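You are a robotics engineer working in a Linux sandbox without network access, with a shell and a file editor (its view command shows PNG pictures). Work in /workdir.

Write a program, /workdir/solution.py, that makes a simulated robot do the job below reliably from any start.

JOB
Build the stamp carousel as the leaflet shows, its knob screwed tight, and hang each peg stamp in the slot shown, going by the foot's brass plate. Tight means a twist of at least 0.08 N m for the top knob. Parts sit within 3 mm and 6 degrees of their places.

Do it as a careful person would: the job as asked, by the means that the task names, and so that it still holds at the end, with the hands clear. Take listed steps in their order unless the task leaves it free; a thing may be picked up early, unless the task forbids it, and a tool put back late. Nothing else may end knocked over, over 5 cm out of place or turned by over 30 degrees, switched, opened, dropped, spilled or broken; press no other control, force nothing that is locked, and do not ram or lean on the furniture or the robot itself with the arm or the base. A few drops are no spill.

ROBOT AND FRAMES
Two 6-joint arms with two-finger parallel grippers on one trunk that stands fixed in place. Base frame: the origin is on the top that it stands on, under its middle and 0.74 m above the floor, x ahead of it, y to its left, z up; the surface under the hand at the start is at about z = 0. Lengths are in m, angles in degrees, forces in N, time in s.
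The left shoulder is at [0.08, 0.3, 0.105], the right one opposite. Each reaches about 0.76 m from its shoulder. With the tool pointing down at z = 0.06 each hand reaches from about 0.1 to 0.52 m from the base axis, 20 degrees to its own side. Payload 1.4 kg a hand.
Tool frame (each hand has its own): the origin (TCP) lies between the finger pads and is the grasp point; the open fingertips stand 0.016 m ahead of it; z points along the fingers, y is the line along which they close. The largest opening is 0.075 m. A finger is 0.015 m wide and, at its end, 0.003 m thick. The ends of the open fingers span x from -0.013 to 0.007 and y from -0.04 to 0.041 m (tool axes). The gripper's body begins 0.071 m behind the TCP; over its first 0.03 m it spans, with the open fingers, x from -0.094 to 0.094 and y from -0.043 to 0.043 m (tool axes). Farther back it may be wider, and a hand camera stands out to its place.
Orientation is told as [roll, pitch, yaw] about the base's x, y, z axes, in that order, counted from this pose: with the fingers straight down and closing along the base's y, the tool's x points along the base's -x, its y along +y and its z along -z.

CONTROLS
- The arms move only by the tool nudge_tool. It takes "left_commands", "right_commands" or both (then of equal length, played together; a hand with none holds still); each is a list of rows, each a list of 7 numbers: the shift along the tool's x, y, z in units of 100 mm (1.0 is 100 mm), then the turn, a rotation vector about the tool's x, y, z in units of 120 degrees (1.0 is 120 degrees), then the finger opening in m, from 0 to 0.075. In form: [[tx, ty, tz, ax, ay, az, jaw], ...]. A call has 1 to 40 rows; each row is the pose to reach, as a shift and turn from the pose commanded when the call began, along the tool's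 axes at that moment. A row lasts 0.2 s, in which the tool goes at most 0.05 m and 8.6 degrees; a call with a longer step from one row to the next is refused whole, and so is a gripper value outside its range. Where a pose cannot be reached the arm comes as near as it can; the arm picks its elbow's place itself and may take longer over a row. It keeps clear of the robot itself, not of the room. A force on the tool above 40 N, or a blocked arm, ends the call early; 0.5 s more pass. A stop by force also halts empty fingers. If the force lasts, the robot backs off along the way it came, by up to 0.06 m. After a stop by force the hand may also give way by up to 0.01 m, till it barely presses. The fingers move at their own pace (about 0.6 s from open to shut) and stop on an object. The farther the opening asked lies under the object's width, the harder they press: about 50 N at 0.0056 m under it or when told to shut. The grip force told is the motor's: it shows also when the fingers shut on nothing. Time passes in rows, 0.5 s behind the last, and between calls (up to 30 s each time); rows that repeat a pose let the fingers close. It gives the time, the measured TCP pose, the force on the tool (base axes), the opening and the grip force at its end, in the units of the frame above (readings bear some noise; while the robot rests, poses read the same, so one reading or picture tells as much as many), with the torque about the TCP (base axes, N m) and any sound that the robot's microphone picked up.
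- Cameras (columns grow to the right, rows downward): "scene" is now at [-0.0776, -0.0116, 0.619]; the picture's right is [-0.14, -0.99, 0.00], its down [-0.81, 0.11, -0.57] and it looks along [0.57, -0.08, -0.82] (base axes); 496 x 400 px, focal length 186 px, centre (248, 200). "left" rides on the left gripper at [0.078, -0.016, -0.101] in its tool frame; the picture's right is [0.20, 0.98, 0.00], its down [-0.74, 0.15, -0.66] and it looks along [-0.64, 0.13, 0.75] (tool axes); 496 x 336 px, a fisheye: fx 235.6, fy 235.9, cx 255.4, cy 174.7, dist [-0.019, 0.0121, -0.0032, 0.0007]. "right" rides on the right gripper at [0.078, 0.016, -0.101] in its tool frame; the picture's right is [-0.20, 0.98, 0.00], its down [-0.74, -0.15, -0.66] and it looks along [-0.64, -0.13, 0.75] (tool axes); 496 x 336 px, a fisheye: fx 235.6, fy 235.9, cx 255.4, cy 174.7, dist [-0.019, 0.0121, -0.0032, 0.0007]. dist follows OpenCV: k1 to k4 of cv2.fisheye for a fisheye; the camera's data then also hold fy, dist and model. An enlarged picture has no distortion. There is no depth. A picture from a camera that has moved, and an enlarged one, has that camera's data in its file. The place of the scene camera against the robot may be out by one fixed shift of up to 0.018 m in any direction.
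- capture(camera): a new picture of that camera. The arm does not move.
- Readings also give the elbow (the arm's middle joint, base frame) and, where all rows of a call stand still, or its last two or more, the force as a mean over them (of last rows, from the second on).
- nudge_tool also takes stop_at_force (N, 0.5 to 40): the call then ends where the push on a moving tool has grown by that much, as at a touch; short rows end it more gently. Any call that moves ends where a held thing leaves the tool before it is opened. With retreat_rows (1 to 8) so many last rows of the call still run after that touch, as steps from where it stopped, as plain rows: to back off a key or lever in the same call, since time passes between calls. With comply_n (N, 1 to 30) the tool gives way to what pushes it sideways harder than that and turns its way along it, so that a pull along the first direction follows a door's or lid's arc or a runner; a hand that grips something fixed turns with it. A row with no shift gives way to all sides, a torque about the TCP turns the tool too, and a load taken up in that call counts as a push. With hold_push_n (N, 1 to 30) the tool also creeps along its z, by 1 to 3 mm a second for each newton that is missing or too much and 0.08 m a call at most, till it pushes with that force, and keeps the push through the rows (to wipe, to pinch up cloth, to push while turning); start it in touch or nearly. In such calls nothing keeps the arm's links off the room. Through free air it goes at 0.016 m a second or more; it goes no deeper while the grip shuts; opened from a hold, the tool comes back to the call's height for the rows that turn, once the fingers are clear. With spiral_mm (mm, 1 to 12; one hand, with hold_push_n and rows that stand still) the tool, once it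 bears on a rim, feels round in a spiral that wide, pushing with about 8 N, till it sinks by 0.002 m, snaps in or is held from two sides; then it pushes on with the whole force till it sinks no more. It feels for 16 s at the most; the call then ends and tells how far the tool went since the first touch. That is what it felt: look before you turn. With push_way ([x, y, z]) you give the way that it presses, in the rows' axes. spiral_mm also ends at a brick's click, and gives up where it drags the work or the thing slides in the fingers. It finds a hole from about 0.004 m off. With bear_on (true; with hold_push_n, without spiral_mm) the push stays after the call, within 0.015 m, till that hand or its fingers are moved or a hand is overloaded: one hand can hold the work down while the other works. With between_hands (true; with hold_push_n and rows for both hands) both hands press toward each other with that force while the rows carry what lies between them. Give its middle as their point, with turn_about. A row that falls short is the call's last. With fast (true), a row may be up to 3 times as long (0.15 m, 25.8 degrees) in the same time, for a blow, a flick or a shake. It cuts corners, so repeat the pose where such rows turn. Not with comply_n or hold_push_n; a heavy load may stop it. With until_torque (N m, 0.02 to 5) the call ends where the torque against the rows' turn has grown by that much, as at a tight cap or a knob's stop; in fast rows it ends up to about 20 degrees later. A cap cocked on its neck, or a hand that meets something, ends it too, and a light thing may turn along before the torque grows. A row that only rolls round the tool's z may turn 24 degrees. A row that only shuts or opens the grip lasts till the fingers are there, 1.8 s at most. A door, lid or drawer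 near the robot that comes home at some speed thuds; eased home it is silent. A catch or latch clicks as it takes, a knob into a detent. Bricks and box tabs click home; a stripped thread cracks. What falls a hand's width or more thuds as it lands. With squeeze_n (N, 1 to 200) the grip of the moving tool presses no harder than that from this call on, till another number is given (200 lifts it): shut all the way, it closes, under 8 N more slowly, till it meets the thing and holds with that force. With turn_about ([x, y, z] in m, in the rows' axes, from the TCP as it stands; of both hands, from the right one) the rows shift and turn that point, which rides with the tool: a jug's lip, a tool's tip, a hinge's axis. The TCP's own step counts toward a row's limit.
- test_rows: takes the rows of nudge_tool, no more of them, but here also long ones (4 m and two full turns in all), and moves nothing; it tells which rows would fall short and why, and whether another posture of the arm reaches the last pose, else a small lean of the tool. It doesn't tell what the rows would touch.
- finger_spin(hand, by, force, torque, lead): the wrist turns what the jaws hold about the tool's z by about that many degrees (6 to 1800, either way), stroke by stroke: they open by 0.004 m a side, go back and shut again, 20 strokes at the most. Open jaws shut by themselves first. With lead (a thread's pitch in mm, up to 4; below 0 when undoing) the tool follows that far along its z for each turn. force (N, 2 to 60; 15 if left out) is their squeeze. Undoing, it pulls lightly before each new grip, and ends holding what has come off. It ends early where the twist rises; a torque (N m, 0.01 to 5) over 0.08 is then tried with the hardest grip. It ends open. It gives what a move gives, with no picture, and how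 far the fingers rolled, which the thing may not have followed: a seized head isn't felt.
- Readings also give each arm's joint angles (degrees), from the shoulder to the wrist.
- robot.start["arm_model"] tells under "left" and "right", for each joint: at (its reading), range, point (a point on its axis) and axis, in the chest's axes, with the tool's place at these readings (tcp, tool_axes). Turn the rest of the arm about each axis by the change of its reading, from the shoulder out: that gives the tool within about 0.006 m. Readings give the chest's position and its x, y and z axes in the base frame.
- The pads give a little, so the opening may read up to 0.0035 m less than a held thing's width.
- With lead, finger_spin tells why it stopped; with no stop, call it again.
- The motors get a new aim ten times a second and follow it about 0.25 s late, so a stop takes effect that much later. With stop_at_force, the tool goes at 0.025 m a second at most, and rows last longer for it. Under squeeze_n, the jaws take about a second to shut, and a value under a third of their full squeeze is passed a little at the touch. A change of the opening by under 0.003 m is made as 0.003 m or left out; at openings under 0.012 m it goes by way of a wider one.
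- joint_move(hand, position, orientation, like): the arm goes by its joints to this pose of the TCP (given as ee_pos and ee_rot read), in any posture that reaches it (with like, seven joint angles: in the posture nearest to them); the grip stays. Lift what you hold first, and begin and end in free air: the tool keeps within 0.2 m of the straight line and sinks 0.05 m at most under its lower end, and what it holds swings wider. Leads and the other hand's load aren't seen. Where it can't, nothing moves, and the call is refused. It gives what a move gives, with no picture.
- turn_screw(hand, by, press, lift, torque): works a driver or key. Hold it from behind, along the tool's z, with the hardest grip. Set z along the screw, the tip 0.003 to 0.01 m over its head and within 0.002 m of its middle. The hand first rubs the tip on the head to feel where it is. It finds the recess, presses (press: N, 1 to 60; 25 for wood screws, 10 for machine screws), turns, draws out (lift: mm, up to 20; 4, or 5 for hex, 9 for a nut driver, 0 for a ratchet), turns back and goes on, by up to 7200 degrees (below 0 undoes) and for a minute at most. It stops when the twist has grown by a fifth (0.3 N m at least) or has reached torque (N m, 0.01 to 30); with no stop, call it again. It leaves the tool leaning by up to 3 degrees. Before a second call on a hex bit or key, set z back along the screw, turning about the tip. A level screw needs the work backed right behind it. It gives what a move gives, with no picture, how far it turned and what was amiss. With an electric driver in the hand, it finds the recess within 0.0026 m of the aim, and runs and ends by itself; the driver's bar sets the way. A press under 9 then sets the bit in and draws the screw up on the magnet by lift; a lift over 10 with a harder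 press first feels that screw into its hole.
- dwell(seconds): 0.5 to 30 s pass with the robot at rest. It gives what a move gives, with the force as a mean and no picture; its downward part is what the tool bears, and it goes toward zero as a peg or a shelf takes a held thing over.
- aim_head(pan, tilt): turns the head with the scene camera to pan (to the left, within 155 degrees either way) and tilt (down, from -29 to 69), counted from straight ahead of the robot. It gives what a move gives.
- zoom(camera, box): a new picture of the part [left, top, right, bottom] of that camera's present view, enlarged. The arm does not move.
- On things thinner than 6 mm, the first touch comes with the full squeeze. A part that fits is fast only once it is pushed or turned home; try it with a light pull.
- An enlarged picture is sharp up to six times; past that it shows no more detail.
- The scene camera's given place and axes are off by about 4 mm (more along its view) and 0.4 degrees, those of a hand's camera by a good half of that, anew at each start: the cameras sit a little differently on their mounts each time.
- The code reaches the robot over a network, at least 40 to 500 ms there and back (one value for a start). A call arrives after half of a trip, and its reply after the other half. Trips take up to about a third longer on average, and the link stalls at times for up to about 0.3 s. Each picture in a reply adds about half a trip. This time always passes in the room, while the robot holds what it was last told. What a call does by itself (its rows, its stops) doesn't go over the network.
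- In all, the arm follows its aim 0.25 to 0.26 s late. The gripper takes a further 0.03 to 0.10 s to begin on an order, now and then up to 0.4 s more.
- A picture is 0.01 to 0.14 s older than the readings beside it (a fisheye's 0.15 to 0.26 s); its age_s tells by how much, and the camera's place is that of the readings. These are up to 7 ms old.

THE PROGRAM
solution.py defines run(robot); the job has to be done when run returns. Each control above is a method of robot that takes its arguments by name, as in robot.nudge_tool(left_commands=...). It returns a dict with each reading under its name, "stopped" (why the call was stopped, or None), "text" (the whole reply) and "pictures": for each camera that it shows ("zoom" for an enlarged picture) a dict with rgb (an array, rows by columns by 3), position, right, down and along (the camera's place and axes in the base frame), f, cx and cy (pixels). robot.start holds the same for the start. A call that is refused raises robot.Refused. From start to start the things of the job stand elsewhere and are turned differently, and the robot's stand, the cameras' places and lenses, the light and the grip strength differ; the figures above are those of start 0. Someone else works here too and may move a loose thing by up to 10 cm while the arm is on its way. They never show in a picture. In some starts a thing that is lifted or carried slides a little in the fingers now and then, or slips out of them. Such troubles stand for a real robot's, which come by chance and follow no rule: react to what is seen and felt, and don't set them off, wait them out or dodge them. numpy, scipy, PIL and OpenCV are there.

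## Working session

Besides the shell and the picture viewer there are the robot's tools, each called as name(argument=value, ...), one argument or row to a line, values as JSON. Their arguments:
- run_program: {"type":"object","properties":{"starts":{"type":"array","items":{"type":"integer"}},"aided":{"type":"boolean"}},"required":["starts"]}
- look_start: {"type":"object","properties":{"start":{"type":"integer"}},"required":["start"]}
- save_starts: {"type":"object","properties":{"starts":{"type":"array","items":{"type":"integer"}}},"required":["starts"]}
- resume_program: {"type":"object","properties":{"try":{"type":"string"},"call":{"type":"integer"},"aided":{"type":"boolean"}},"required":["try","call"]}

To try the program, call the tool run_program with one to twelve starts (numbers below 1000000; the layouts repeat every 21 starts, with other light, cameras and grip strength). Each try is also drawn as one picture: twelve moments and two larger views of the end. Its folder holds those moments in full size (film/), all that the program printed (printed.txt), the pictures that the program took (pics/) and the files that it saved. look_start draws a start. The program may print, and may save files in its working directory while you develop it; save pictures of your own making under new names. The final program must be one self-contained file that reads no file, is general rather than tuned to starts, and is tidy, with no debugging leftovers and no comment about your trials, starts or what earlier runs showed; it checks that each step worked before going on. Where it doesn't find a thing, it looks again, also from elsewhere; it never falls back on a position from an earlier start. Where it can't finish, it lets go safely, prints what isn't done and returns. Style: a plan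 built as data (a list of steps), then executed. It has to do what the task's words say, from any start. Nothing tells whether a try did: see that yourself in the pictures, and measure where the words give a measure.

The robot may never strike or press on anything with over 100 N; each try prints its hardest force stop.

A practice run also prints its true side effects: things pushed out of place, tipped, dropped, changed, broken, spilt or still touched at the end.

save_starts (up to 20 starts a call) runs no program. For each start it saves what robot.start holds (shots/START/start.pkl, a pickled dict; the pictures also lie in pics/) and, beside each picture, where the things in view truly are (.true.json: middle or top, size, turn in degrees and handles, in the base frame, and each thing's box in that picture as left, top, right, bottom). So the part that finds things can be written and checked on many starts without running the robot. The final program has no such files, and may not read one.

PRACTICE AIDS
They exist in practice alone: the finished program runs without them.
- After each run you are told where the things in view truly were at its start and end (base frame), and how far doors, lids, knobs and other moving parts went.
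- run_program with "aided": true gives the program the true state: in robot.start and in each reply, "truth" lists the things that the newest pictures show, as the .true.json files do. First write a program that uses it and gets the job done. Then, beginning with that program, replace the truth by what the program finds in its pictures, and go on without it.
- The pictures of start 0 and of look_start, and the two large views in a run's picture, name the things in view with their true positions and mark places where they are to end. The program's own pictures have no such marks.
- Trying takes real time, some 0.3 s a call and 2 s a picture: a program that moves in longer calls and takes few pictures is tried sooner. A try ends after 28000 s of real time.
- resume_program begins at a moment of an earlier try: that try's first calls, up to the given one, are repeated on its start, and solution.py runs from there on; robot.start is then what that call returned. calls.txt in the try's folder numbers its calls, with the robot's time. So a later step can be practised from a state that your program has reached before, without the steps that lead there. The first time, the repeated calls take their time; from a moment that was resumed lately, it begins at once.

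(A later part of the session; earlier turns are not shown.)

run_program(
  starts=[20,80,68,69,70,71,72,73,74,75,76,77],
)

```text
start 20: the program ran to its end; ended at 982 s after 563 calls; force stops 0; side effects: none; picture: runs/039_start20/film.png
truly, at the start (base frame, m): carousel foot middle [0.333, 0.019, 0.073], turned -100.0 degrees; brass collar middle [0.467, 0.236, 0.004], turned 173.0 degrees; spindle sleeve middle [0.397, 0.2, 0.018], turned 163.0 degrees; large slotted wheel middle [0.436, -0.226, 0.009], turned -88.0 degrees; spindle sleeve middle [0.445, 0.054, 0.018], turned -144.0 degrees; small slotted wheel middle [0.15, -0.064, 0.009], turned -71.0 degrees; brass collar middle [0.463, 0.189, 0.004], turned 171.0 degrees; large red peg stamp middle [0.229, 0.077, 0.027], turned 147.0 degrees; large orange peg stamp middle [0.407, 0.276, 0.027], turned 170.0 degrees; large yellow peg stamp middle [0.227, 0.295, 0.027], turned -167.0 degrees; large green peg stamp middle [0.351, 0.127, 0.027], turned 156.0 degrees; large teal peg stamp middle [0.234, 0.151, 0.027], turned -150.0 degrees; large blue peg stamp middle [0.316, 0.182, 0.027], turned 149.0 degrees; large purple peg stamp middle [0.297, 0.233, 0.027], turned 173.0 degrees; large pink peg stamp middle [0.244, 0.207, 0.027], turned -158.0 degrees; small white peg stamp middle [0.295, -0.191, 0.024], turned -161.0 degrees
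truly, at the end (base frame, m): carousel foot middle [0.333, 0.019, 0.073], turned -100.0 degrees; brass collar middle [0.334, 0.02, 0.132], turned 123.0 degrees; spindle sleeve middle [0.334, 0.019, 0.092], turned 135.0 degrees; large slotted wheel middle [0.333, 0.02, 0.065], turned -9.0 degrees; small slotted wheel middle [0.334, 0.019, 0.119], turned -100.0 degrees; large red peg stamp middle [0.27, 0.003, 0.053], turned 100.0 degrees; large orange peg stamp middle [0.3, -0.037, 0.053], turned 68.0 degrees; large yellow peg stamp middle [0.35, -0.044, 0.053], turned 58.0 degrees; large green peg stamp middle [0.389, -0.014, 0.053], turned -134.0 degrees; large teal peg stamp middle [0.397, 0.035, 0.053], turned -125.0 degrees; large blue peg stamp middle [0.367, 0.076, 0.053], turned 79.0 degrees; large purple peg stamp middle [0.317, 0.083, 0.053], turned 117.0 degrees; large pink peg stamp middle [0.278, 0.054, 0.053], turned -180.0 degrees; small white peg stamp middle [0.297, 0.025, 0.109], turned 180.0 degrees; small black peg stamp middle [0.327, -0.018, 0.109], turned -107.0 degrees; small grey peg stamp middle [0.371, 0.013, 0.109], turned -128.0 degrees
The carousel is built.

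start 80: the program ran to its end; ended at 965 s after 558 calls; force stops 0; side effects: none; picture: runs/039_start80/film.png
truly, at the start (base frame, m): carousel foot middle [0.323, 0.032, 0.073], turned -88.0 degrees; brass collar middle [0.472, 0.147, 0.004], turned -179.0 degrees; spindle sleeve middle [0.378, 0.159, 0.018], turned 167.0 degrees; large slotted wheel middle [0.426, -0.175, 0.009], turned -90.0 degrees; spindle sleeve middle [0.491, 0.07, 0.018], turned -158.0 degrees; small slotted wheel middle [0.229, -0.133, 0.009], turned -74.0 degrees; brass collar middle [0.486, 0.214, 0.004], turned -156.0 degrees; large red peg stamp middle [0.16, 0.064, 0.027], turned 168.0 degrees; large orange peg stamp middle [0.403, 0.243, 0.027], turned 151.0 degrees; large yellow peg stamp middle [0.155, 0.285, 0.027], turned -178.0 degrees; large green peg stamp middle [0.211, 0.057, 0.027], turned -158.0 degrees; large teal peg stamp middle [0.241, 0.149, 0.027], turned 162.0 degrees; large blue peg stamp middle [0.301, 0.132, 0.027], turned 155.0 degrees; large purple peg stamp middle [0.165, 0.123, 0.027], turned 164.0 degrees; large pink peg stamp middle [0.267, 0.201, 0.027], turned 163.0 degrees; small white peg stamp middle [0.287, -0.229, 0.024], turned 174.0 degrees
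truly, at the end (base frame, m): carousel foot middle [0.323, 0.032, 0.073], turned -89.0 degrees; large slotted wheel middle [0.323, 0.032, 0.065], turned -88.0 degrees; small slotted wheel middle [0.324, 0.032, 0.119], turned -88.0 degrees; brass collar middle [0.324, 0.032, 0.132], turned 169.0 degrees; large red peg stamp middle [0.264, 0.003, 0.053], turned 122.0 degrees; large orange peg stamp middle [0.301, -0.03, 0.053], turned 71.0 degrees; large yellow peg stamp middle [0.351, -0.028, 0.053], turned 76.0 degrees; large green peg stamp middle [0.385, 0.01, 0.053], turned -128.0 degrees; large teal peg stamp middle [0.383, 0.059, 0.053], turned -164.0 degrees; large blue peg stamp middle [0.345, 0.093, 0.053], turned 135.0 degrees; large purple peg stamp middle [0.295, 0.091, 0.053], turned 139.0 degrees; large pink peg stamp middle [0.262, 0.054, 0.053], turned 164.0 degrees; small white peg stamp middle [0.286, 0.03, 0.109], turned 165.0 degrees; small black peg stamp middle [0.324, -0.006, 0.109], turned 110.0 degrees; small grey peg stamp middle [0.361, 0.033, 0.109], turned 17.0 degrees; small brown peg stamp middle [0.322, 0.069, 0.109], turned -160.0 degrees
The carousel is built.

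start 68: the program ran to its end; ended at 1190 s after 580 calls; force stops 0; side effects: none; picture: runs/039_start68/film.png
truly, at the start (base frame, m): carousel foot middle [0.326, 0.022, 0.073], turned -84.0 degrees; brass collar middle [0.461, 0.22, 0.004], turned -179.0 degrees; spindle sleeve middle [0.427, 0.17, 0.018], turned 175.0 degrees; large slotted wheel middle [0.425, -0.188, 0.009], turned -95.0 degrees; spindle sleeve middle [0.492, 0.007, 0.018], turned 157.0 degrees; small slotted wheel middle [0.167, -0.051, 0.009], turned -99.0 degrees; brass collar middle [0.391, 0.243, 0.004], turned -146.0 degrees; large red peg stamp middle [0.204, 0.071, 0.027], turned 145.0 degrees; large orange peg stamp middle [0.259, 0.191, 0.027], turned -153.0 degrees; large yellow peg stamp middle [0.171, 0.176, 0.027], turned -177.0 degrees; large green peg stamp middle [0.344, 0.125, 0.027], turned -174.0 degrees; large teal peg stamp middle [0.249, 0.14, 0.027], turned -176.0 degrees; large blue peg stamp middle [0.338, 0.232, 0.027], turned 160.0 degrees; large purple peg stamp middle [0.341, 0.179, 0.027], turned -161.0 degrees; large pink peg stamp middle [0.229, 0.298, 0.027], turned 155.0 degrees; small white peg stamp middle [0.218, -0.151, 0.024], turned -172.0 degrees
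truly, at the end (base frame, m): carousel foot middle [0.326, 0.021, 0.073], turned -84.0 degrees; brass collar middle [0.326, 0.021, 0.132], turned 157.0 degrees; large slotted wheel middle [0.326, 0.021, 0.065], turned -84.0 degrees; small slotted wheel middle [0.326, 0.021, 0.119], turned -84.0 degrees; large red peg stamp middle [0.269, -0.011, 0.053], turned 104.0 degrees; large orange peg stamp middle [0.308, -0.042, 0.053], turned 147.0 degrees; large yellow peg stamp middle [0.358, -0.036, 0.053], turned 142.0 degrees; large green peg stamp middle [0.389, 0.003, 0.053], turned -79.0 degrees; large teal peg stamp middle [0.383, 0.053, 0.053], turned -136.0 degrees; large blue peg stamp middle [0.345, 0.084, 0.053], turned 65.0 degrees; large purple peg stamp middle [0.295, 0.078, 0.053], turned 159.0 degrees; large pink peg stamp middle [0.264, 0.04, 0.053], turned -121.0 degrees; small white peg stamp middle [0.289, 0.017, 0.109], turned 176.0 degrees; small black peg stamp middle [0.33, -0.016, 0.109], turned -119.0 degrees; small grey peg stamp middle [0.363, 0.026, 0.109], turned -127.0 degrees; small brown peg stamp middle [0.322, 0.058, 0.109], turned 162.0 degrees
the large pink stamp: pink has slipped out of the fingers
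The carousel is built.

start 69: the program ran to its end; ended at 1051 s after 592 calls; force stops 0; side effects: none; picture: runs/039_start69/film.png
truly, at the start (base frame, m): carousel foot middle [0.32, 0.022, 0.073], turned -101.0 degrees; brass collar middle [0.462, 0.242, 0.004], turned -169.0 degrees; spindle sleeve middle [0.436, 0.138, 0.018], turned 166.0 degrees; large slotted wheel middle [0.414, -0.198, 0.009], turned -87.0 degrees; spindle sleeve middle [0.497, 0.005, 0.018], turned 162.0 degrees; small slotted wheel middle [0.156, 0.004, 0.009], turned -77.0 degrees; brass collar middle [0.397, 0.262, 0.004], turned 173.0 degrees; large red peg stamp middle [0.253, 0.18, 0.027], turned -150.0 degrees; large orange peg stamp middle [0.389, 0.215, 0.027], turned -175.0 degrees; large yellow peg stamp middle [0.199, 0.257, 0.027], turned -151.0 degrees; large green peg stamp middle [0.346, 0.122, 0.027], turned 167.0 degrees; large teal peg stamp middle [0.196, 0.11, 0.027], turned -171.0 degrees; large blue peg stamp middle [0.332, 0.189, 0.027], turned -143.0 degrees; large purple peg stamp middle [0.145, 0.135, 0.027], turned 164.0 degrees; large pink peg stamp middle [0.286, 0.28, 0.027], turned -163.0 degrees; small white peg stamp middle [0.168, -0.197, 0.024], turned 163.0 degrees
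truly, at the end (base frame, m): carousel foot middle [0.32, 0.022, 0.073], turned -101.0 degrees; brass collar middle [0.32, 0.022, 0.132], turned 139.0 degrees; large slotted wheel middle [0.32, 0.022, 0.065], turned -100.0 degrees; spindle sleeve middle [0.32, 0.022, 0.092], turned 171.0 degrees; small slotted wheel middle [0.32, 0.022, 0.119], turned -11.0 degrees; large red peg stamp middle [0.256, 0.008, 0.053], turned -109.0 degrees; large orange peg stamp middle [0.284, -0.033, 0.053], turned 102.0 degrees; large yellow peg stamp middle [0.334, -0.042, 0.053], turned 119.0 degrees; large green peg stamp middle [0.375, -0.013, 0.053], turned -116.0 degrees; large teal peg stamp middle [0.384, 0.035, 0.053], turned -140.0 degrees; large purple peg stamp middle [0.307, 0.086, 0.053], turned 127.0 degrees; large pink peg stamp middle [0.265, 0.057, 0.053], turned 164.0 degrees; small white peg stamp middle [0.283, 0.029, 0.109], turned -129.0 degrees; small black peg stamp middle [0.313, -0.016, 0.109], turned 63.0 degrees; small grey peg stamp middle [0.357, 0.013, 0.109], turned -155.0 degrees; small brown peg stamp middle [0.327, 0.058, 0.109], turned 148.0 degrees
the small black stamp: black has slipped out of the fingers
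The carousel is built.

start 70: the program ran to its end; ended at 1103 s after 559 calls; force stops 0; side effects: none; picture: runs/039_start70/film.png
truly, at the start (base frame, m): carousel foot middle [0.297, 0.026, 0.073], turned -76.0 degrees; brass collar middle [0.486, 0.19, 0.004], turned 165.0 degrees; spindle sleeve middle [0.416, 0.141, 0.018], turned 174.0 degrees; large slotted wheel middle [0.417, -0.175, 0.009], turned -96.0 degrees; spindle sleeve middle [0.506, 0.049, 0.018], turned -159.0 degrees; small slotted wheel middle [0.231, -0.129, 0.009], turned -83.0 degrees; brass collar middle [0.435, 0.227, 0.004], turned -150.0 degrees; large red peg stamp middle [0.176, 0.141, 0.027], turned 146.0 degrees; large orange peg stamp middle [0.25, 0.179, 0.027], turned 156.0 degrees; large yellow peg stamp middle [0.156, 0.199, 0.027], turned 175.0 degrees; large green peg stamp middle [0.339, 0.132, 0.027], turned -177.0 degrees; large teal peg stamp middle [0.403, 0.048, 0.027], turned 177.0 degrees; large blue peg stamp middle [0.317, 0.224, 0.027], turned -163.0 degrees; large purple peg stamp middle [0.23, 0.259, 0.027], turned 164.0 degrees; large pink peg stamp middle [0.317, 0.28, 0.027], turned -176.0 degrees; small white peg stamp middle [0.171, -0.22, 0.024], turned 154.0 degrees
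truly, at the end (base frame, m): carousel foot middle [0.296, 0.026, 0.073], turned -76.0 degrees; brass collar middle [0.296, 0.027, 0.132], turned 149.0 degrees; large slotted wheel middle [0.297, 0.026, 0.065], turned -76.0 degrees; small slotted wheel middle [0.296, 0.026, 0.119], turned -76.0 degrees; large red peg stamp middle [0.245, -0.014, 0.053], turned 112.0 degrees; large orange peg stamp middle [0.288, -0.039, 0.053], turned 106.0 degrees; large yellow peg stamp middle [0.337, -0.026, 0.053], turned 151.0 degrees; large green peg stamp middle [0.361, 0.016, 0.053], turned -125.0 degrees; large blue peg stamp middle [0.306, 0.09, 0.053], turned 109.0 degrees; large purple peg stamp middle [0.258, 0.078, 0.053], turned 101.0 degrees; large pink peg stamp middle [0.232, 0.035, 0.053], turned 165.0 degrees; small white peg stamp middle [0.26, 0.016, 0.109], turned 178.0 degrees; small black peg stamp middle [0.304, -0.01, 0.109], turned -58.0 degrees; small grey peg stamp middle [0.332, 0.035, 0.109], turned -111.0 degrees; small brown peg stamp middle [0.287, 0.062, 0.109], turned -60.0 degrees; top knob middle [0.296, 0.026, 0.148], turned -118.0 degrees
the upper sleeve: sleeve2 needs a second look
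The carousel is built.

start 71: the program ran to its end; ended at 974 s after 551 calls; force stops 0; side effects: none; picture: runs/039_start71/film.png
truly, at the start (base frame, m): carousel foot middle [0.353, 0.012, 0.073], turned -90.0 degrees; brass collar middle [0.496, 0.29, 0.004], turned -152.0 degrees; spindle sleeve middle [0.374, 0.12, 0.018], turned -159.0 degrees; large slotted wheel middle [0.423, -0.201, 0.009], turned -98.0 degrees; spindle sleeve middle [0.371, 0.169, 0.018], turned -178.0 degrees; small slotted wheel middle [0.193, -0.058, 0.009], turned -77.0 degrees; brass collar middle [0.476, 0.181, 0.004], turned 160.0 degrees; large red peg stamp middle [0.211, 0.194, 0.027], turned 176.0 degrees; large orange peg stamp middle [0.356, 0.249, 0.027], turned 169.0 degrees; large yellow peg stamp middle [0.15, 0.164, 0.027], turned 150.0 degrees; large green peg stamp middle [0.22, 0.082, 0.027], turned 143.0 degrees; large teal peg stamp middle [0.274, 0.187, 0.027], turned 155.0 degrees; large blue peg stamp middle [0.208, 0.142, 0.027], turned -179.0 degrees; large purple peg stamp middle [0.253, 0.282, 0.027], turned -142.0 degrees; large pink peg stamp middle [0.409, 0.213, 0.027], turned -161.0 degrees; small white peg stamp middle [0.267, -0.176, 0.024], turned 177.0 degrees
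truly, at the end (base frame, m): carousel foot middle [0.352, 0.012, 0.073], turned -90.0 degrees; brass collar middle [0.353, 0.012, 0.132], turned 99.0 degrees; large slotted wheel middle [0.353, 0.011, 0.065], turned -90.0 degrees; spindle sleeve middle [0.353, 0.011, 0.092], turned 163.0 degrees; small slotted wheel middle [0.353, 0.011, 0.119], turned -90.0 degrees; large red peg stamp middle [0.292, -0.013, 0.053], turned -161.0 degrees; large orange peg stamp middle [0.328, -0.049, 0.053], turned 76.0 degrees; large yellow peg stamp middle [0.377, -0.049, 0.053], turned -177.0 degrees; large green peg stamp middle [0.413, -0.014, 0.053], turned 81.0 degrees; large teal peg stamp middle [0.413, 0.036, 0.053], turned 178.0 degrees; large blue peg stamp middle [0.378, 0.072, 0.053], turned 130.0 degrees; large purple peg stamp middle [0.327, 0.071, 0.053], turned 131.0 degrees; large pink peg stamp middle [0.293, 0.037, 0.053], turned -173.0 degrees; small white peg stamp middle [0.316, 0.011, 0.109], turned 158.0 degrees; small black peg stamp middle [0.352, -0.026, 0.109], turned -143.0 degrees; small grey peg stamp middle [0.391, 0.011, 0.109], turned -170.0 degrees
The carousel is built.

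start 72: the program ran to its end; ended at 940 s after 556 calls; force stops 0; side effects: none; picture: runs/039_start72/film.png
truly, at the start (base frame, m): carousel foot middle [0.356, 0.018, 0.073], turned -83.0 degrees; brass collar middle [0.43, 0.275, 0.004], turned 162.0 degrees; spindle sleeve middle [0.487, 0.062, 0.018], turned -152.0 degrees; large slotted wheel middle [0.41, -0.208, 0.009], turned -87.0 degrees; spindle sleeve middle [0.424, 0.167, 0.018], turned -180.0 degrees; small slotted wheel middle [0.162, -0.046, 0.009], turned -95.0 degrees; brass collar middle [0.48, 0.174, 0.004], turned -178.0 degrees; large red peg stamp middle [0.212, 0.082, 0.027], turned -160.0 degrees; large orange peg stamp middle [0.372, 0.237, 0.027], turned 169.0 degrees; large yellow peg stamp middle [0.183, 0.301, 0.027], turned 166.0 degrees; large green peg stamp middle [0.373, 0.123, 0.027], turned -170.0 degrees; large teal peg stamp middle [0.26, 0.082, 0.027], turned -174.0 degrees; large blue peg stamp middle [0.233, 0.145, 0.027], turned -168.0 degrees; large purple peg stamp middle [0.29, 0.138, 0.027], turned 172.0 degrees; large pink peg stamp middle [0.263, 0.194, 0.027], turned 172.0 degrees; small white peg stamp middle [0.272, -0.158, 0.024], turned -165.0 degrees
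truly, at the end (base frame, m): carousel foot middle [0.356, 0.018, 0.073], turned -83.0 degrees; brass collar middle [0.355, 0.018, 0.132], turned 130.0 degrees; large slotted wheel middle [0.356, 0.018, 0.065], turned -83.0 degrees; spindle sleeve middle [0.355, 0.019, 0.092], turned 157.0 degrees; small slotted wheel middle [0.355, 0.018, 0.119], turned -83.0 degrees; large red peg stamp middle [0.299, -0.014, 0.053], turned 160.0 degrees; large orange peg stamp middle [0.339, -0.045, 0.053], turned 94.0 degrees; large yellow peg stamp middle [0.389, -0.038, 0.053], turned 86.0 degrees; large green peg stamp middle [0.419, 0.002, 0.053], turned -82.0 degrees; large blue peg stamp middle [0.373, 0.081, 0.053], turned 137.0 degrees; large purple peg stamp middle [0.323, 0.075, 0.053], turned 142.0 degrees; large pink peg stamp middle [0.293, 0.036, 0.053], turned -172.0 degrees; small white peg stamp middle [0.318, 0.014, 0.109], turned 173.0 degrees; small black peg stamp middle [0.359, -0.019, 0.109], turned -88.0 degrees; small grey peg stamp middle [0.392, 0.023, 0.109], turned 154.0 degrees; small brown peg stamp middle [0.35, 0.056, 0.109], turned 150.0 degrees
The carousel is built.

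start 73: the program ran to its end; ended at 3377 s after 1053 calls; force stops 0; side effects: none; picture: runs/039_start73/film.png
truly, at the start (base frame, m): carousel foot middle [0.316, 0.014, 0.073], turned -82.0 degrees; brass collar middle [0.471, 0.193, 0.004], turned -172.0 degrees; spindle sleeve middle [0.394, 0.187, 0.018], turned -172.0 degrees; large slotted wheel middle [0.418, -0.178, 0.009], turned -86.0 degrees; spindle sleeve middle [0.346, 0.189, 0.018], turned -179.0 degrees; small slotted wheel middle [0.169, -0.058, 0.009], turned -108.0 degrees; brass collar middle [0.423, 0.237, 0.004], turned -153.0 degrees; large red peg stamp middle [0.154, 0.118, 0.027], turned 177.0 degrees; large orange peg stamp middle [0.336, 0.234, 0.027], turned -174.0 degrees; large yellow peg stamp middle [0.173, 0.215, 0.027], turned -163.0 degrees; large green peg stamp middle [0.358, 0.13, 0.027], turned 149.0 degrees; large teal peg stamp middle [0.252, 0.115, 0.027], turned -156.0 degrees; large blue peg stamp middle [0.198, 0.057, 0.027], turned -172.0 degrees; large purple peg stamp middle [0.227, 0.251, 0.027], turned 162.0 degrees; large pink peg stamp middle [0.237, 0.171, 0.027], turned -145.0 degrees; small white peg stamp middle [0.266, -0.216, 0.024], turned 168.0 degrees
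truly, at the end (base frame, m): carousel foot middle [0.316, 0.014, 0.073], turned -82.0 degrees; spindle sleeve middle [0.316, 0.013, 0.092], turned 154.0 degrees; large slotted wheel middle [0.316, 0.014, 0.065], turned -82.0 degrees; small slotted wheel middle [0.316, 0.014, 0.119], turned -82.0 degrees; large red peg stamp middle [0.261, -0.02, 0.053], turned 128.0 degrees; large orange peg stamp middle [0.301, -0.05, 0.053], turned 121.0 degrees; large yellow peg stamp middle [0.35, -0.042, 0.052], turned 147.0 degrees; large green peg stamp middle [0.38, -0.002, 0.052], turned 175.0 degrees; large teal peg stamp middle [0.373, 0.047, 0.052], turned -104.0 degrees; large blue peg stamp middle [0.332, 0.077, 0.053], turned 144.0 degrees; large purple peg stamp middle [0.284, 0.07, 0.053], turned 94.0 degrees; large pink peg stamp middle [0.253, 0.03, 0.053], turned -130.0 degrees; small white peg stamp middle [0.279, 0.008, 0.11], turned 167.0 degrees; small black peg stamp middle [0.321, -0.024, 0.11], turned -107.0 degrees; small grey peg stamp middle [0.353, 0.018, 0.109], turned -150.0 degrees; small brown peg stamp middle [0.311, 0.051, 0.11], turned -91.0 degrees
the lower collar: collar2 has slipped out of the fingers
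the upper collar: a part is not found
the upper collar: a part is not found
the upper collar: a part is not found
the upper collar: a part is not found
the upper collar: a part is not found
the upper collar: a part is not found
the upper collar: a part is not found
the upper collar: a part is not found
the upper collar: a part is not found
the upper collar: a part is not found
the upper collar: a part is not found
the upper collar: a part is not found
Not done: the upper collar, the knob

start 74: the program ran to its end; ended at 1212 s after 574 calls; force stops 0; side effects: none; picture: runs/039_start74/film.png
truly, at the start (base frame, m): carousel foot middle [0.324, 0.019, 0.073], turned -85.0 degrees; brass collar middle [0.486, 0.295, 0.004], turned -159.0 degrees; spindle sleeve middle [0.395, 0.214, 0.018], turned 167.0 degrees; large slotted wheel middle [0.415, -0.18, 0.009], turned -91.0 degrees; spindle sleeve middle [0.445, 0.147, 0.018], turned 175.0 degrees; small slotted wheel middle [0.179, -0.018, 0.009], turned -89.0 degrees; brass collar middle [0.468, 0.217, 0.004], turned 171.0 degrees; large red peg stamp middle [0.185, 0.128, 0.027], turned 177.0 degrees; large orange peg stamp middle [0.264, 0.179, 0.027], turned -173.0 degrees; large yellow peg stamp middle [0.198, 0.245, 0.027], turned -154.0 degrees; large green peg stamp middle [0.343, 0.138, 0.027], turned -176.0 degrees; large teal peg stamp middle [0.268, 0.133, 0.027], turned -170.0 degrees; large blue peg stamp middle [0.317, 0.206, 0.027], turned -171.0 degrees; large purple peg stamp middle [0.135, 0.199, 0.027], turned 163.0 degrees; large pink peg stamp middle [0.39, 0.282, 0.027], turned 176.0 degrees; small white peg stamp middle [0.296, -0.174, 0.024], turned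 149.0 degrees
truly, at the end (base frame, m): carousel foot middle [0.324, 0.018, 0.073], turned -85.0 degrees; spindle sleeve middle [0.324, 0.018, 0.092], turned 132.0 degrees; large slotted wheel middle [0.324, 0.018, 0.065], turned -85.0 degrees; small slotted wheel middle [0.324, 0.018, 0.119], turned -83.0 degrees; brass collar middle [0.324, 0.018, 0.132], turned 124.0 degrees; large red peg stamp middle [0.267, -0.013, 0.053], turned 133.0 degrees; large orange peg stamp middle [0.305, -0.044, 0.053], turned 129.0 degrees; large yellow peg stamp middle [0.355, -0.039, 0.053], turned 143.0 degrees; large green peg stamp middle [0.387, -0.001, 0.053], turned -154.0 degrees; large teal peg stamp middle [0.382, 0.049, 0.053], turned -132.0 degrees; large blue peg stamp middle [0.344, 0.08, 0.053], turned 102.0 degrees; large purple peg stamp middle [0.294, 0.076, 0.053], turned 130.0 degrees; large pink peg stamp middle [0.262, 0.038, 0.053], turned 149.0 degrees; small white peg stamp middle [0.287, 0.013, 0.109], turned 126.0 degrees; small black peg stamp middle [0.328, -0.019, 0.109], turned -87.0 degrees; small grey peg stamp middle [0.361, 0.022, 0.109], turned 48.0 degrees
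the lower collar: collar2 not found in its place
The carousel is built.

start 75: the program ran to its end; ended at 931 s after 539 calls; force stops 0; side effects: none; picture: runs/039_start75/film.png
truly, at the start (base frame, m): carousel foot middle [0.31, 0.017, 0.073], turned -104.0 degrees; brass collar middle [0.466, 0.282, 0.004], turned 157.0 degrees; spindle sleeve middle [0.43, 0.189, 0.018], turned 156.0 degrees; large slotted wheel middle [0.424, -0.181, 0.009], turned -87.0 degrees; spindle sleeve middle [0.42, 0.088, 0.018], turned 177.0 degrees; small slotted wheel middle [0.214, -0.132, 0.009], turned -98.0 degrees; brass collar middle [0.383, 0.238, 0.004], turned 177.0 degrees; large red peg stamp middle [0.184, 0.113, 0.027], turned 159.0 degrees; large orange peg stamp middle [0.274, 0.181, 0.027], turned 164.0 degrees; large yellow peg stamp middle [0.158, 0.264, 0.027], turned -145.0 degrees; large green peg stamp middle [0.338, 0.126, 0.027], turned -168.0 degrees; large teal peg stamp middle [0.173, 0.047, 0.027], turned 176.0 degrees; large blue peg stamp middle [0.352, 0.189, 0.027], turned 177.0 degrees; large purple peg stamp middle [0.212, 0.192, 0.027], turned 169.0 degrees; large pink peg stamp middle [0.297, 0.294, 0.027], turned -162.0 degrees; small white peg stamp middle [0.267, -0.233, 0.024], turned -173.0 degrees
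truly, at the end (base frame, m): carousel foot middle [0.31, 0.017, 0.073], turned -104.0 degrees; brass collar middle [0.31, 0.017, 0.132], turned 103.0 degrees; large slotted wheel middle [0.31, 0.017, 0.065], turned -13.0 degrees; small slotted wheel middle [0.31, 0.017, 0.119], turned -104.0 degrees; large red peg stamp middle [0.245, 0.007, 0.053], turned -133.0 degrees; large orange peg stamp middle [0.272, -0.036, 0.053], turned 88.0 degrees; large yellow peg stamp middle [0.321, -0.047, 0.053], turned 144.0 degrees; large green peg stamp middle [0.363, -0.021, 0.053], turned -114.0 degrees; large teal peg stamp middle [0.375, 0.027, 0.053], turned -145.0 degrees; large blue peg stamp middle [0.348, 0.07, 0.053], turned 91.0 degrees; large purple peg stamp middle [0.299, 0.082, 0.053], turned 98.0 degrees; large pink peg stamp middle [0.257, 0.056, 0.053], turned 82.0 degrees; small white peg stamp middle [0.274, 0.026, 0.109], turned -178.0 degrees; small black peg stamp middle [0.301, -0.02, 0.109], turned -95.0 degrees; small grey peg stamp middle [0.346, 0.007, 0.109], turned -170.0 degrees; small brown peg stamp middle [0.319, 0.053, 0.109], turned -130.0 degrees
The carousel is built.

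start 76: the program ran to its end; ended at 1231 s after 611 calls; force stops 0; side effects: none; picture: runs/039_start76/film.png
truly, at the start (base frame, m): carousel foot middle [0.365, 0.01, 0.073], turned -91.0 degrees; brass collar middle [0.408, 0.302, 0.004], turned 145.0 degrees; spindle sleeve middle [0.357, 0.135, 0.018], turned 151.0 degrees; large slotted wheel middle [0.421, -0.191, 0.009], turned -88.0 degrees; spindle sleeve middle [0.477, 0.119, 0.018], turned -168.0 degrees; small slotted wheel middle [0.162, -0.062, 0.009], turned -64.0 degrees; brass collar middle [0.481, 0.2, 0.004], turned 153.0 degrees; large red peg stamp middle [0.151, 0.072, 0.027], turned 149.0 degrees; large orange peg stamp middle [0.41, 0.212, 0.027], turned -157.0 degrees; large yellow peg stamp middle [0.142, 0.234, 0.027], turned 153.0 degrees; large green peg stamp middle [0.267, 0.047, 0.027], turned -177.0 degrees; large teal peg stamp middle [0.271, 0.137, 0.027], turned -145.0 degrees; large blue peg stamp middle [0.207, 0.133, 0.027], turned -167.0 degrees; large purple peg stamp middle [0.273, 0.208, 0.027], turned 151.0 degrees; large pink peg stamp middle [0.317, 0.295, 0.027], turned -167.0 degrees; small white peg stamp middle [0.18, -0.226, 0.024], turned -165.0 degrees
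truly, at the end (base frame, m): carousel foot middle [0.366, 0.011, 0.073], turned -92.0 degrees; brass collar middle [0.366, 0.011, 0.132], turned 52.0 degrees; large slotted wheel middle [0.366, 0.011, 0.065], turned -91.0 degrees; spindle sleeve middle [0.366, 0.011, 0.092], turned 160.0 degrees; small slotted wheel middle [0.366, 0.011, 0.119], turned -92.0 degrees; large red peg stamp middle [0.305, -0.014, 0.053], turned 90.0 degrees; large orange peg stamp middle [0.339, -0.049, 0.053], turned 138.0 degrees; large yellow peg stamp middle [0.389, -0.05, 0.053], turned 126.0 degrees; large green peg stamp middle [0.426, -0.015, 0.053], turned -171.0 degrees; large teal peg stamp middle [0.426, 0.034, 0.053], turned -124.0 degrees; large blue peg stamp middle [0.391, 0.07, 0.053], turned 140.0 degrees; large purple peg stamp middle [0.341, 0.071, 0.053], turned 112.0 degrees; large pink peg stamp middle [0.306, 0.037, 0.053], turned 113.0 degrees; small white peg stamp middle [0.328, 0.011, 0.109], turned -158.0 degrees; small black peg stamp middle [0.364, -0.027, 0.109], turned -121.0 degrees; small grey peg stamp middle [0.404, 0.009, 0.109], turned -60.0 degrees
the large pink stamp: pink has slipped out of the fingers
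The carousel is built.

start 77: the program ran to its end; ended at 3500 s after 1127 calls; force stops 0; side effects: none; picture: runs/039_start77/film.png
truly, at the start (base frame, m): carousel foot middle [0.335, 0.033, 0.073], turned -99.0 degrees; brass collar middle [0.497, 0.277, 0.004], turned -175.0 degrees; spindle sleeve middle [0.504, 0.073, 0.018], turned -168.0 degrees; large slotted wheel middle [0.424, -0.253, 0.009], turned -89.0 degrees; spindle sleeve middle [0.461, 0.06, 0.018], turned -143.0 degrees; small slotted wheel middle [0.159, 0.002, 0.009], turned -51.0 degrees; brass collar middle [0.49, 0.224, 0.004], turned 176.0 degrees; large red peg stamp middle [0.224, 0.125, 0.027], turned 178.0 degrees; large orange peg stamp middle [0.397, 0.211, 0.027], turned 153.0 degrees; large yellow peg stamp middle [0.173, 0.28, 0.027], turned -170.0 degrees; large green peg stamp middle [0.342, 0.134, 0.027], turned -147.0 degrees; large teal peg stamp middle [0.275, 0.143, 0.027], turned -160.0 degrees; large blue peg stamp middle [0.34, 0.225, 0.027], turned 145.0 degrees; large purple peg stamp middle [0.261, 0.228, 0.027], turned -178.0 degrees; large pink peg stamp middle [0.294, 0.296, 0.027], turned -150.0 degrees; small white peg stamp middle [0.388, -0.139, 0.024], turned -157.0 degrees
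truly, at the end (base frame, m): carousel foot middle [0.307, 0.011, 0.073], turned -101.0 degrees; brass collar middle [0.307, 0.011, 0.132], turned 133.0 degrees; spindle sleeve middle [0.307, 0.011, 0.092], turned -172.0 degrees; large slotted wheel middle [0.306, 0.011, 0.065], turned -10.0 degrees; small slotted wheel middle [0.307, 0.011, 0.119], turned -12.0 degrees; large red peg stamp middle [0.242, -0.002, 0.053], turned 117.0 degrees; large orange peg stamp middle [0.271, -0.044, 0.053], turned 58.0 degrees; large yellow peg stamp middle [0.321, -0.052, 0.053], turned -92.0 degrees; large green peg stamp middle [0.362, -0.024, 0.053], turned -79.0 degrees; large teal peg stamp middle [0.371, 0.025, 0.053], turned -148.0 degrees; large blue peg stamp middle [0.343, 0.067, 0.053], turned -178.0 degrees; large purple peg stamp middle [0.293, 0.076, 0.053], turned 115.0 degrees; large pink peg stamp middle [0.252, 0.047, 0.053], turned 96.0 degrees; small white peg stamp middle [0.268, 0.021, 0.109], turned 154.0 degrees; small black peg stamp middle [0.3, -0.025, 0.109], turned -97.0 degrees; small grey peg stamp middle [0.344, 0.004, 0.109], turned -176.0 degrees
the large yellow stamp: yellow has slipped out of the fingers
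the large yellow stamp: yellow has slipped out of the fingers
the knob: knob not found in its place
the knob: there is no way to set knob aside
the knob: knob is not seen on its seat
the knob: knob is not seen on its seat
the knob: knob is not seen on its seat
the knob: knob is not seen on its seat
the knob: knob is not seen on its seat
the knob: knob is not seen on its seat
the knob: knob is not under the hand
the knob: a part is not found
the knob: a part is not found
the knob: a part is not found
Not done: the knob
```

```bash
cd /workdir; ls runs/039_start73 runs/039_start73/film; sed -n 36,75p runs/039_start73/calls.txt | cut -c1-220
```

```text
runs/039_start73:
calls.txt
film
film.png
pics
printed.txt
solution.py

runs/039_start73/film:
00_0s.png
01_85s.png
02_149s.png
03_319s.png
04_491s.png
05_847s.png
06_1057s.png
07_1468s.png
08_1827s.png
09_2508s.png
10_2931s.png
11_3377s.png
36 61.5 s zoom
37 61.8 s zoom
38 62.0 s zoom
39 72.6 s nudge_tool
40 72.7 s capture
41 75.0 s nudge_tool
42 75.2 s zoom
43 76.9 s nudge_tool
44 78.2 s nudge_tool
45 79.5 s nudge_tool
46 80.8 s nudge_tool
47 82.8 s nudge_tool
48 84.7 s nudge_tool
49 88.2 s nudge_tool
50 88.4 s capture
51 88.7 s zoom
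52 90.9 s nudge_tool
53 92.5 s nudge_tool
54 94.0 s nudge_tool
55 96.5 s nudge_tool
56 96.7 s capture
57 100.2 s nudge_tool
58 104.3 s nudge_tool
59 104.5 s capture
60 106.8 s nudge_tool
61 107.0 s zoom
62 108.8 s nudge_tool
63 110.3 s nudge_tool
64 112.4 s nudge_tool
65 114.2 s nudge_tool
66 118.5 s nudge_tool
67 120.2 s dwell
68 121.7 s nudge_tool
69 123.9 s nudge_tool
70 127.8 s nudge_tool
71 128.0 s zoom
72 128.2 s zoom
73 128.5 s zoom
74 128.7 s zoom
75 129.0 s zoom
```

View /workdir/runs/039_start73/film.png

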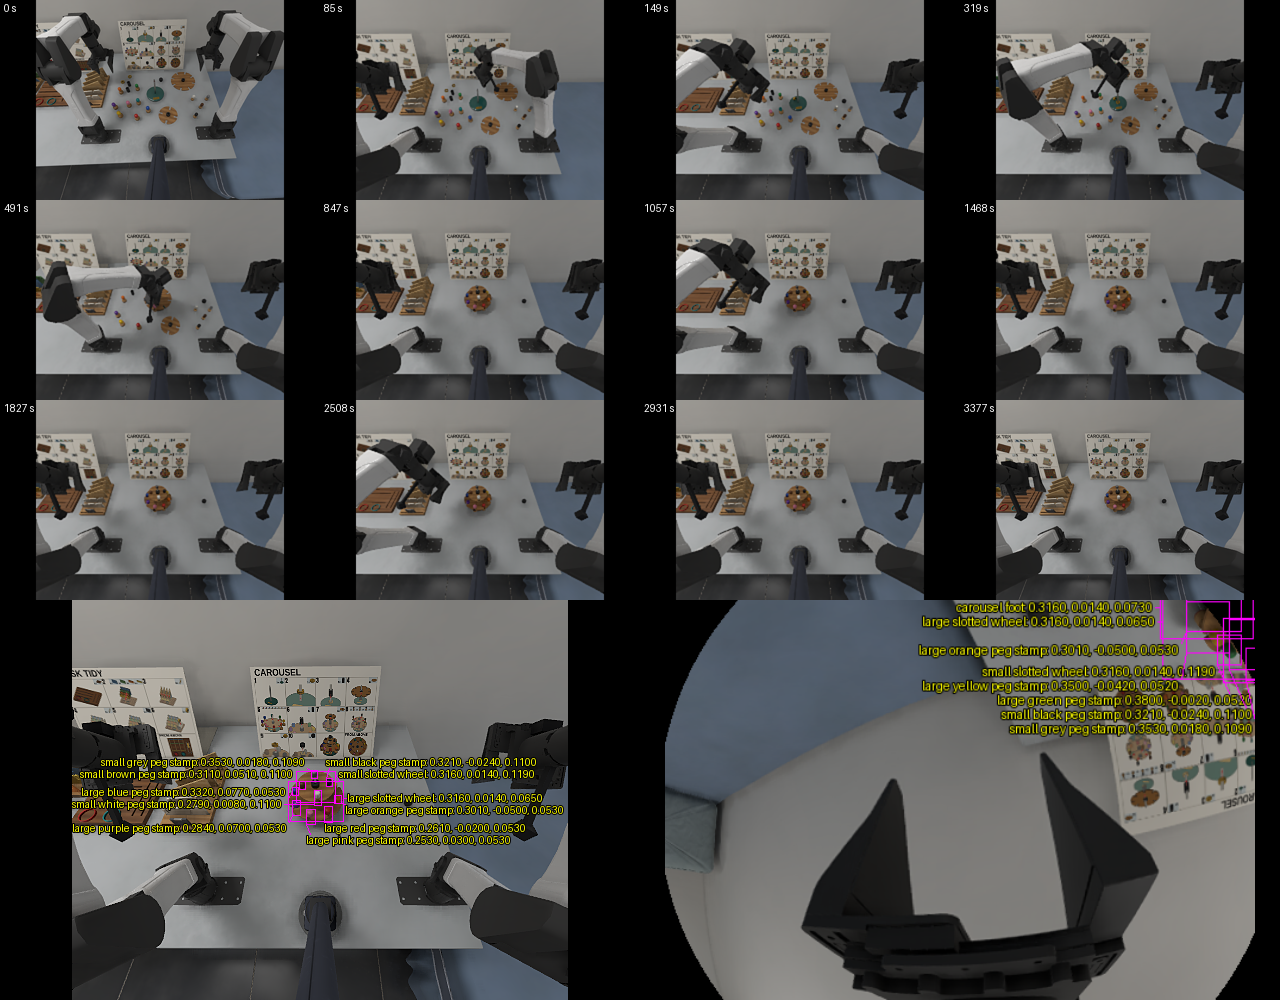

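```bash
cd /workdir; ls runs/039_start73/pics | grep png | sed -n 25,75p | tr '\n' ' '; sed -n 76,130p runs/039_start73/calls.txt | tr '\n' ';'; cat mont.py
```

```text
045_zoom.png 046_zoom.png 049_right.png 051_zoom.png 061_right.png 062_zoom.png 069_right.png 073_left.png 075_zoom.png 088_zoom.png 089_zoom.png 090_zoom.png 091_zoom.png 092_zoom.png 093_zoom.png 096_left.png 097_zoom.png 1001_right.png 1003_right.png 1005_right.png 1007_right.png 100_left.png 1010_left.png 1012_left.png 1014_left.png 1016_left.png 1018_left.png 101_zoom.png 1021_right.png 1023_right.png 1025_right.png 1027_right.png 1030_zoom.png 1031_zoom.png 1032_zoom.png 1033_zoom.png 1034_zoom.png 1035_zoom.png 1037_left.png 1039_left.png 1041_left.png 1043_left.png 1045_left.png 1048_right.png 104_left.png 1050_right.png 1052_right.png 1054_right.png 1056_right.png 1059_left.png 105_zoom.png 76 129.2 s zoom;77 140.1 s nudge_tool;78 140.3 s capture;79 148.9 s zoom;80 153.1 s nudge_tool;81 153.3 s capture;82 160.9 s zoom;83 167.2 s nudge_tool;84 167.4 s capture;85 172.5 s zoom;86 175.5 s nudge_tool;87 175.7 s capture;88 186.7 s nudge_tool;89 186.8 s capture;90 193.4 s zoom;91 199.1 s nudge_tool;92 201.8 s nudge_tool;93 201.9 s capture;94 208.2 s zoom;95 212.4 s nudge_tool;96 212.5 s capture;97 218.9 s zoom;98 225.2 s nudge_tool;99 225.4 s capture;100 230.8 s nudge_tool;101 231.0 s capture;102 238.8 s zoom;103 243.7 s nudge_tool;104 243.9 s capture;105 250.7 s zoom;106 256.4 s nudge_tool;107 260.4 s nudge_tool;108 260.6 s capture;109 263.0 s nudge_tool;110 263.2 s zoom;111 265.0 s nudge_tool;112 266.3 s nudge_tool;113 268.5 s nudge_tool;114 270.4 s nudge_tool;115 275.0 s nudge_tool;116 275.2 s capture;117 275.6 s zoom;118 277.0 s nudge_tool;119 277.1 s zoom;120 278.6 s nudge_tool;121 280.2 s nudge_tool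;122 280.4 s zoom;123 281.8 s nudge_tool;124 283.0 s nudge_tool;125 284.3 s nudge_tool;126 286.2 s nudge_tool;127 288.9 s nudge_tool;128 290.3 s nudge_tool;129 293.8 s nudge_tool;130 294.0 s capture;import sys,cv2,numpy as np
def mont(out,files,cols=3,scale=1.0,label=True):
    ims=[]
    for f in files:
        im=cv2.imread(f) if isinstance(f,str) else f
        if scale!=1: im=cv2.resize(im,None,fx=scale,fy=scale,interpolation=cv2.INTER_CUBIC if scale>1 else cv2.INTER_AREA)
        im=im.copy()
        if label and isinstance(f,str): cv2.putText(im,f.split('/')[-1][:-4],(3,14),0,0.45,(0,255,255),1)
        ims.append(im)
    H=max(i.shape[0] for i in ims); W=max(i.shape[1] for i in ims)
    rows=(len(ims)+cols-1)//cols
    o=np.zeros((H*rows,W*cols,3),np.uint8)
    for k,i in enumerate(ims):
        o[k//cols*H:k//cols*H+i.shape[0],k%cols*W:k%cols*W+i.shape[1]]=i
    cv2.imwrite(out,o)
def plot(series,xl,yl,size=(420,260),title='',line=False,yt=None):
    W,H=size; im=np.full((H,W,3),255,np.uint8)
    P=lambda x,y:(int((x-xl[0])/(xl[1]-xl[0])*(W-1)),int((1-(np.clip(y,*yl)-yl[0])/(yl[1]-yl[0]))*(H-1)))
    for y in (np.linspace(yl[0],yl[1],9) if yt is None else yt): cv2.line(im,P(xl[0],y),P(xl[1],y),(220,220,220)); cv2.putText(im,'%.2g'%y,P(xl[0],y),0,0.3,(0,0,0))
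    cv2.line(im,P(0,yl[0]),P(0,yl[1]),(200,200,200))
    for (xs,ys),c in zip(series,[(255,0,0),(0,0,255),(0,150,0),(0,0,0)]):
        pts=[P(x,y) for x,y in zip(xs,ys)]
        for p in pts: cv2.circle(im,p,2,c,-1)
        if line and pts: cv2.polylines(im,[np.array(pts)],False,c)
    cv2.putText(im,title,(40,14),0,0.45,(0,0,0)); cv2.rectangle(im,(0,0),(W-1,H-1),(0,0,0)); return im
if __name__=='__main__':
    mont(sys.argv[1],sys.argv[4:],int(sys.argv[2]),float(sys.argv[3]))
```

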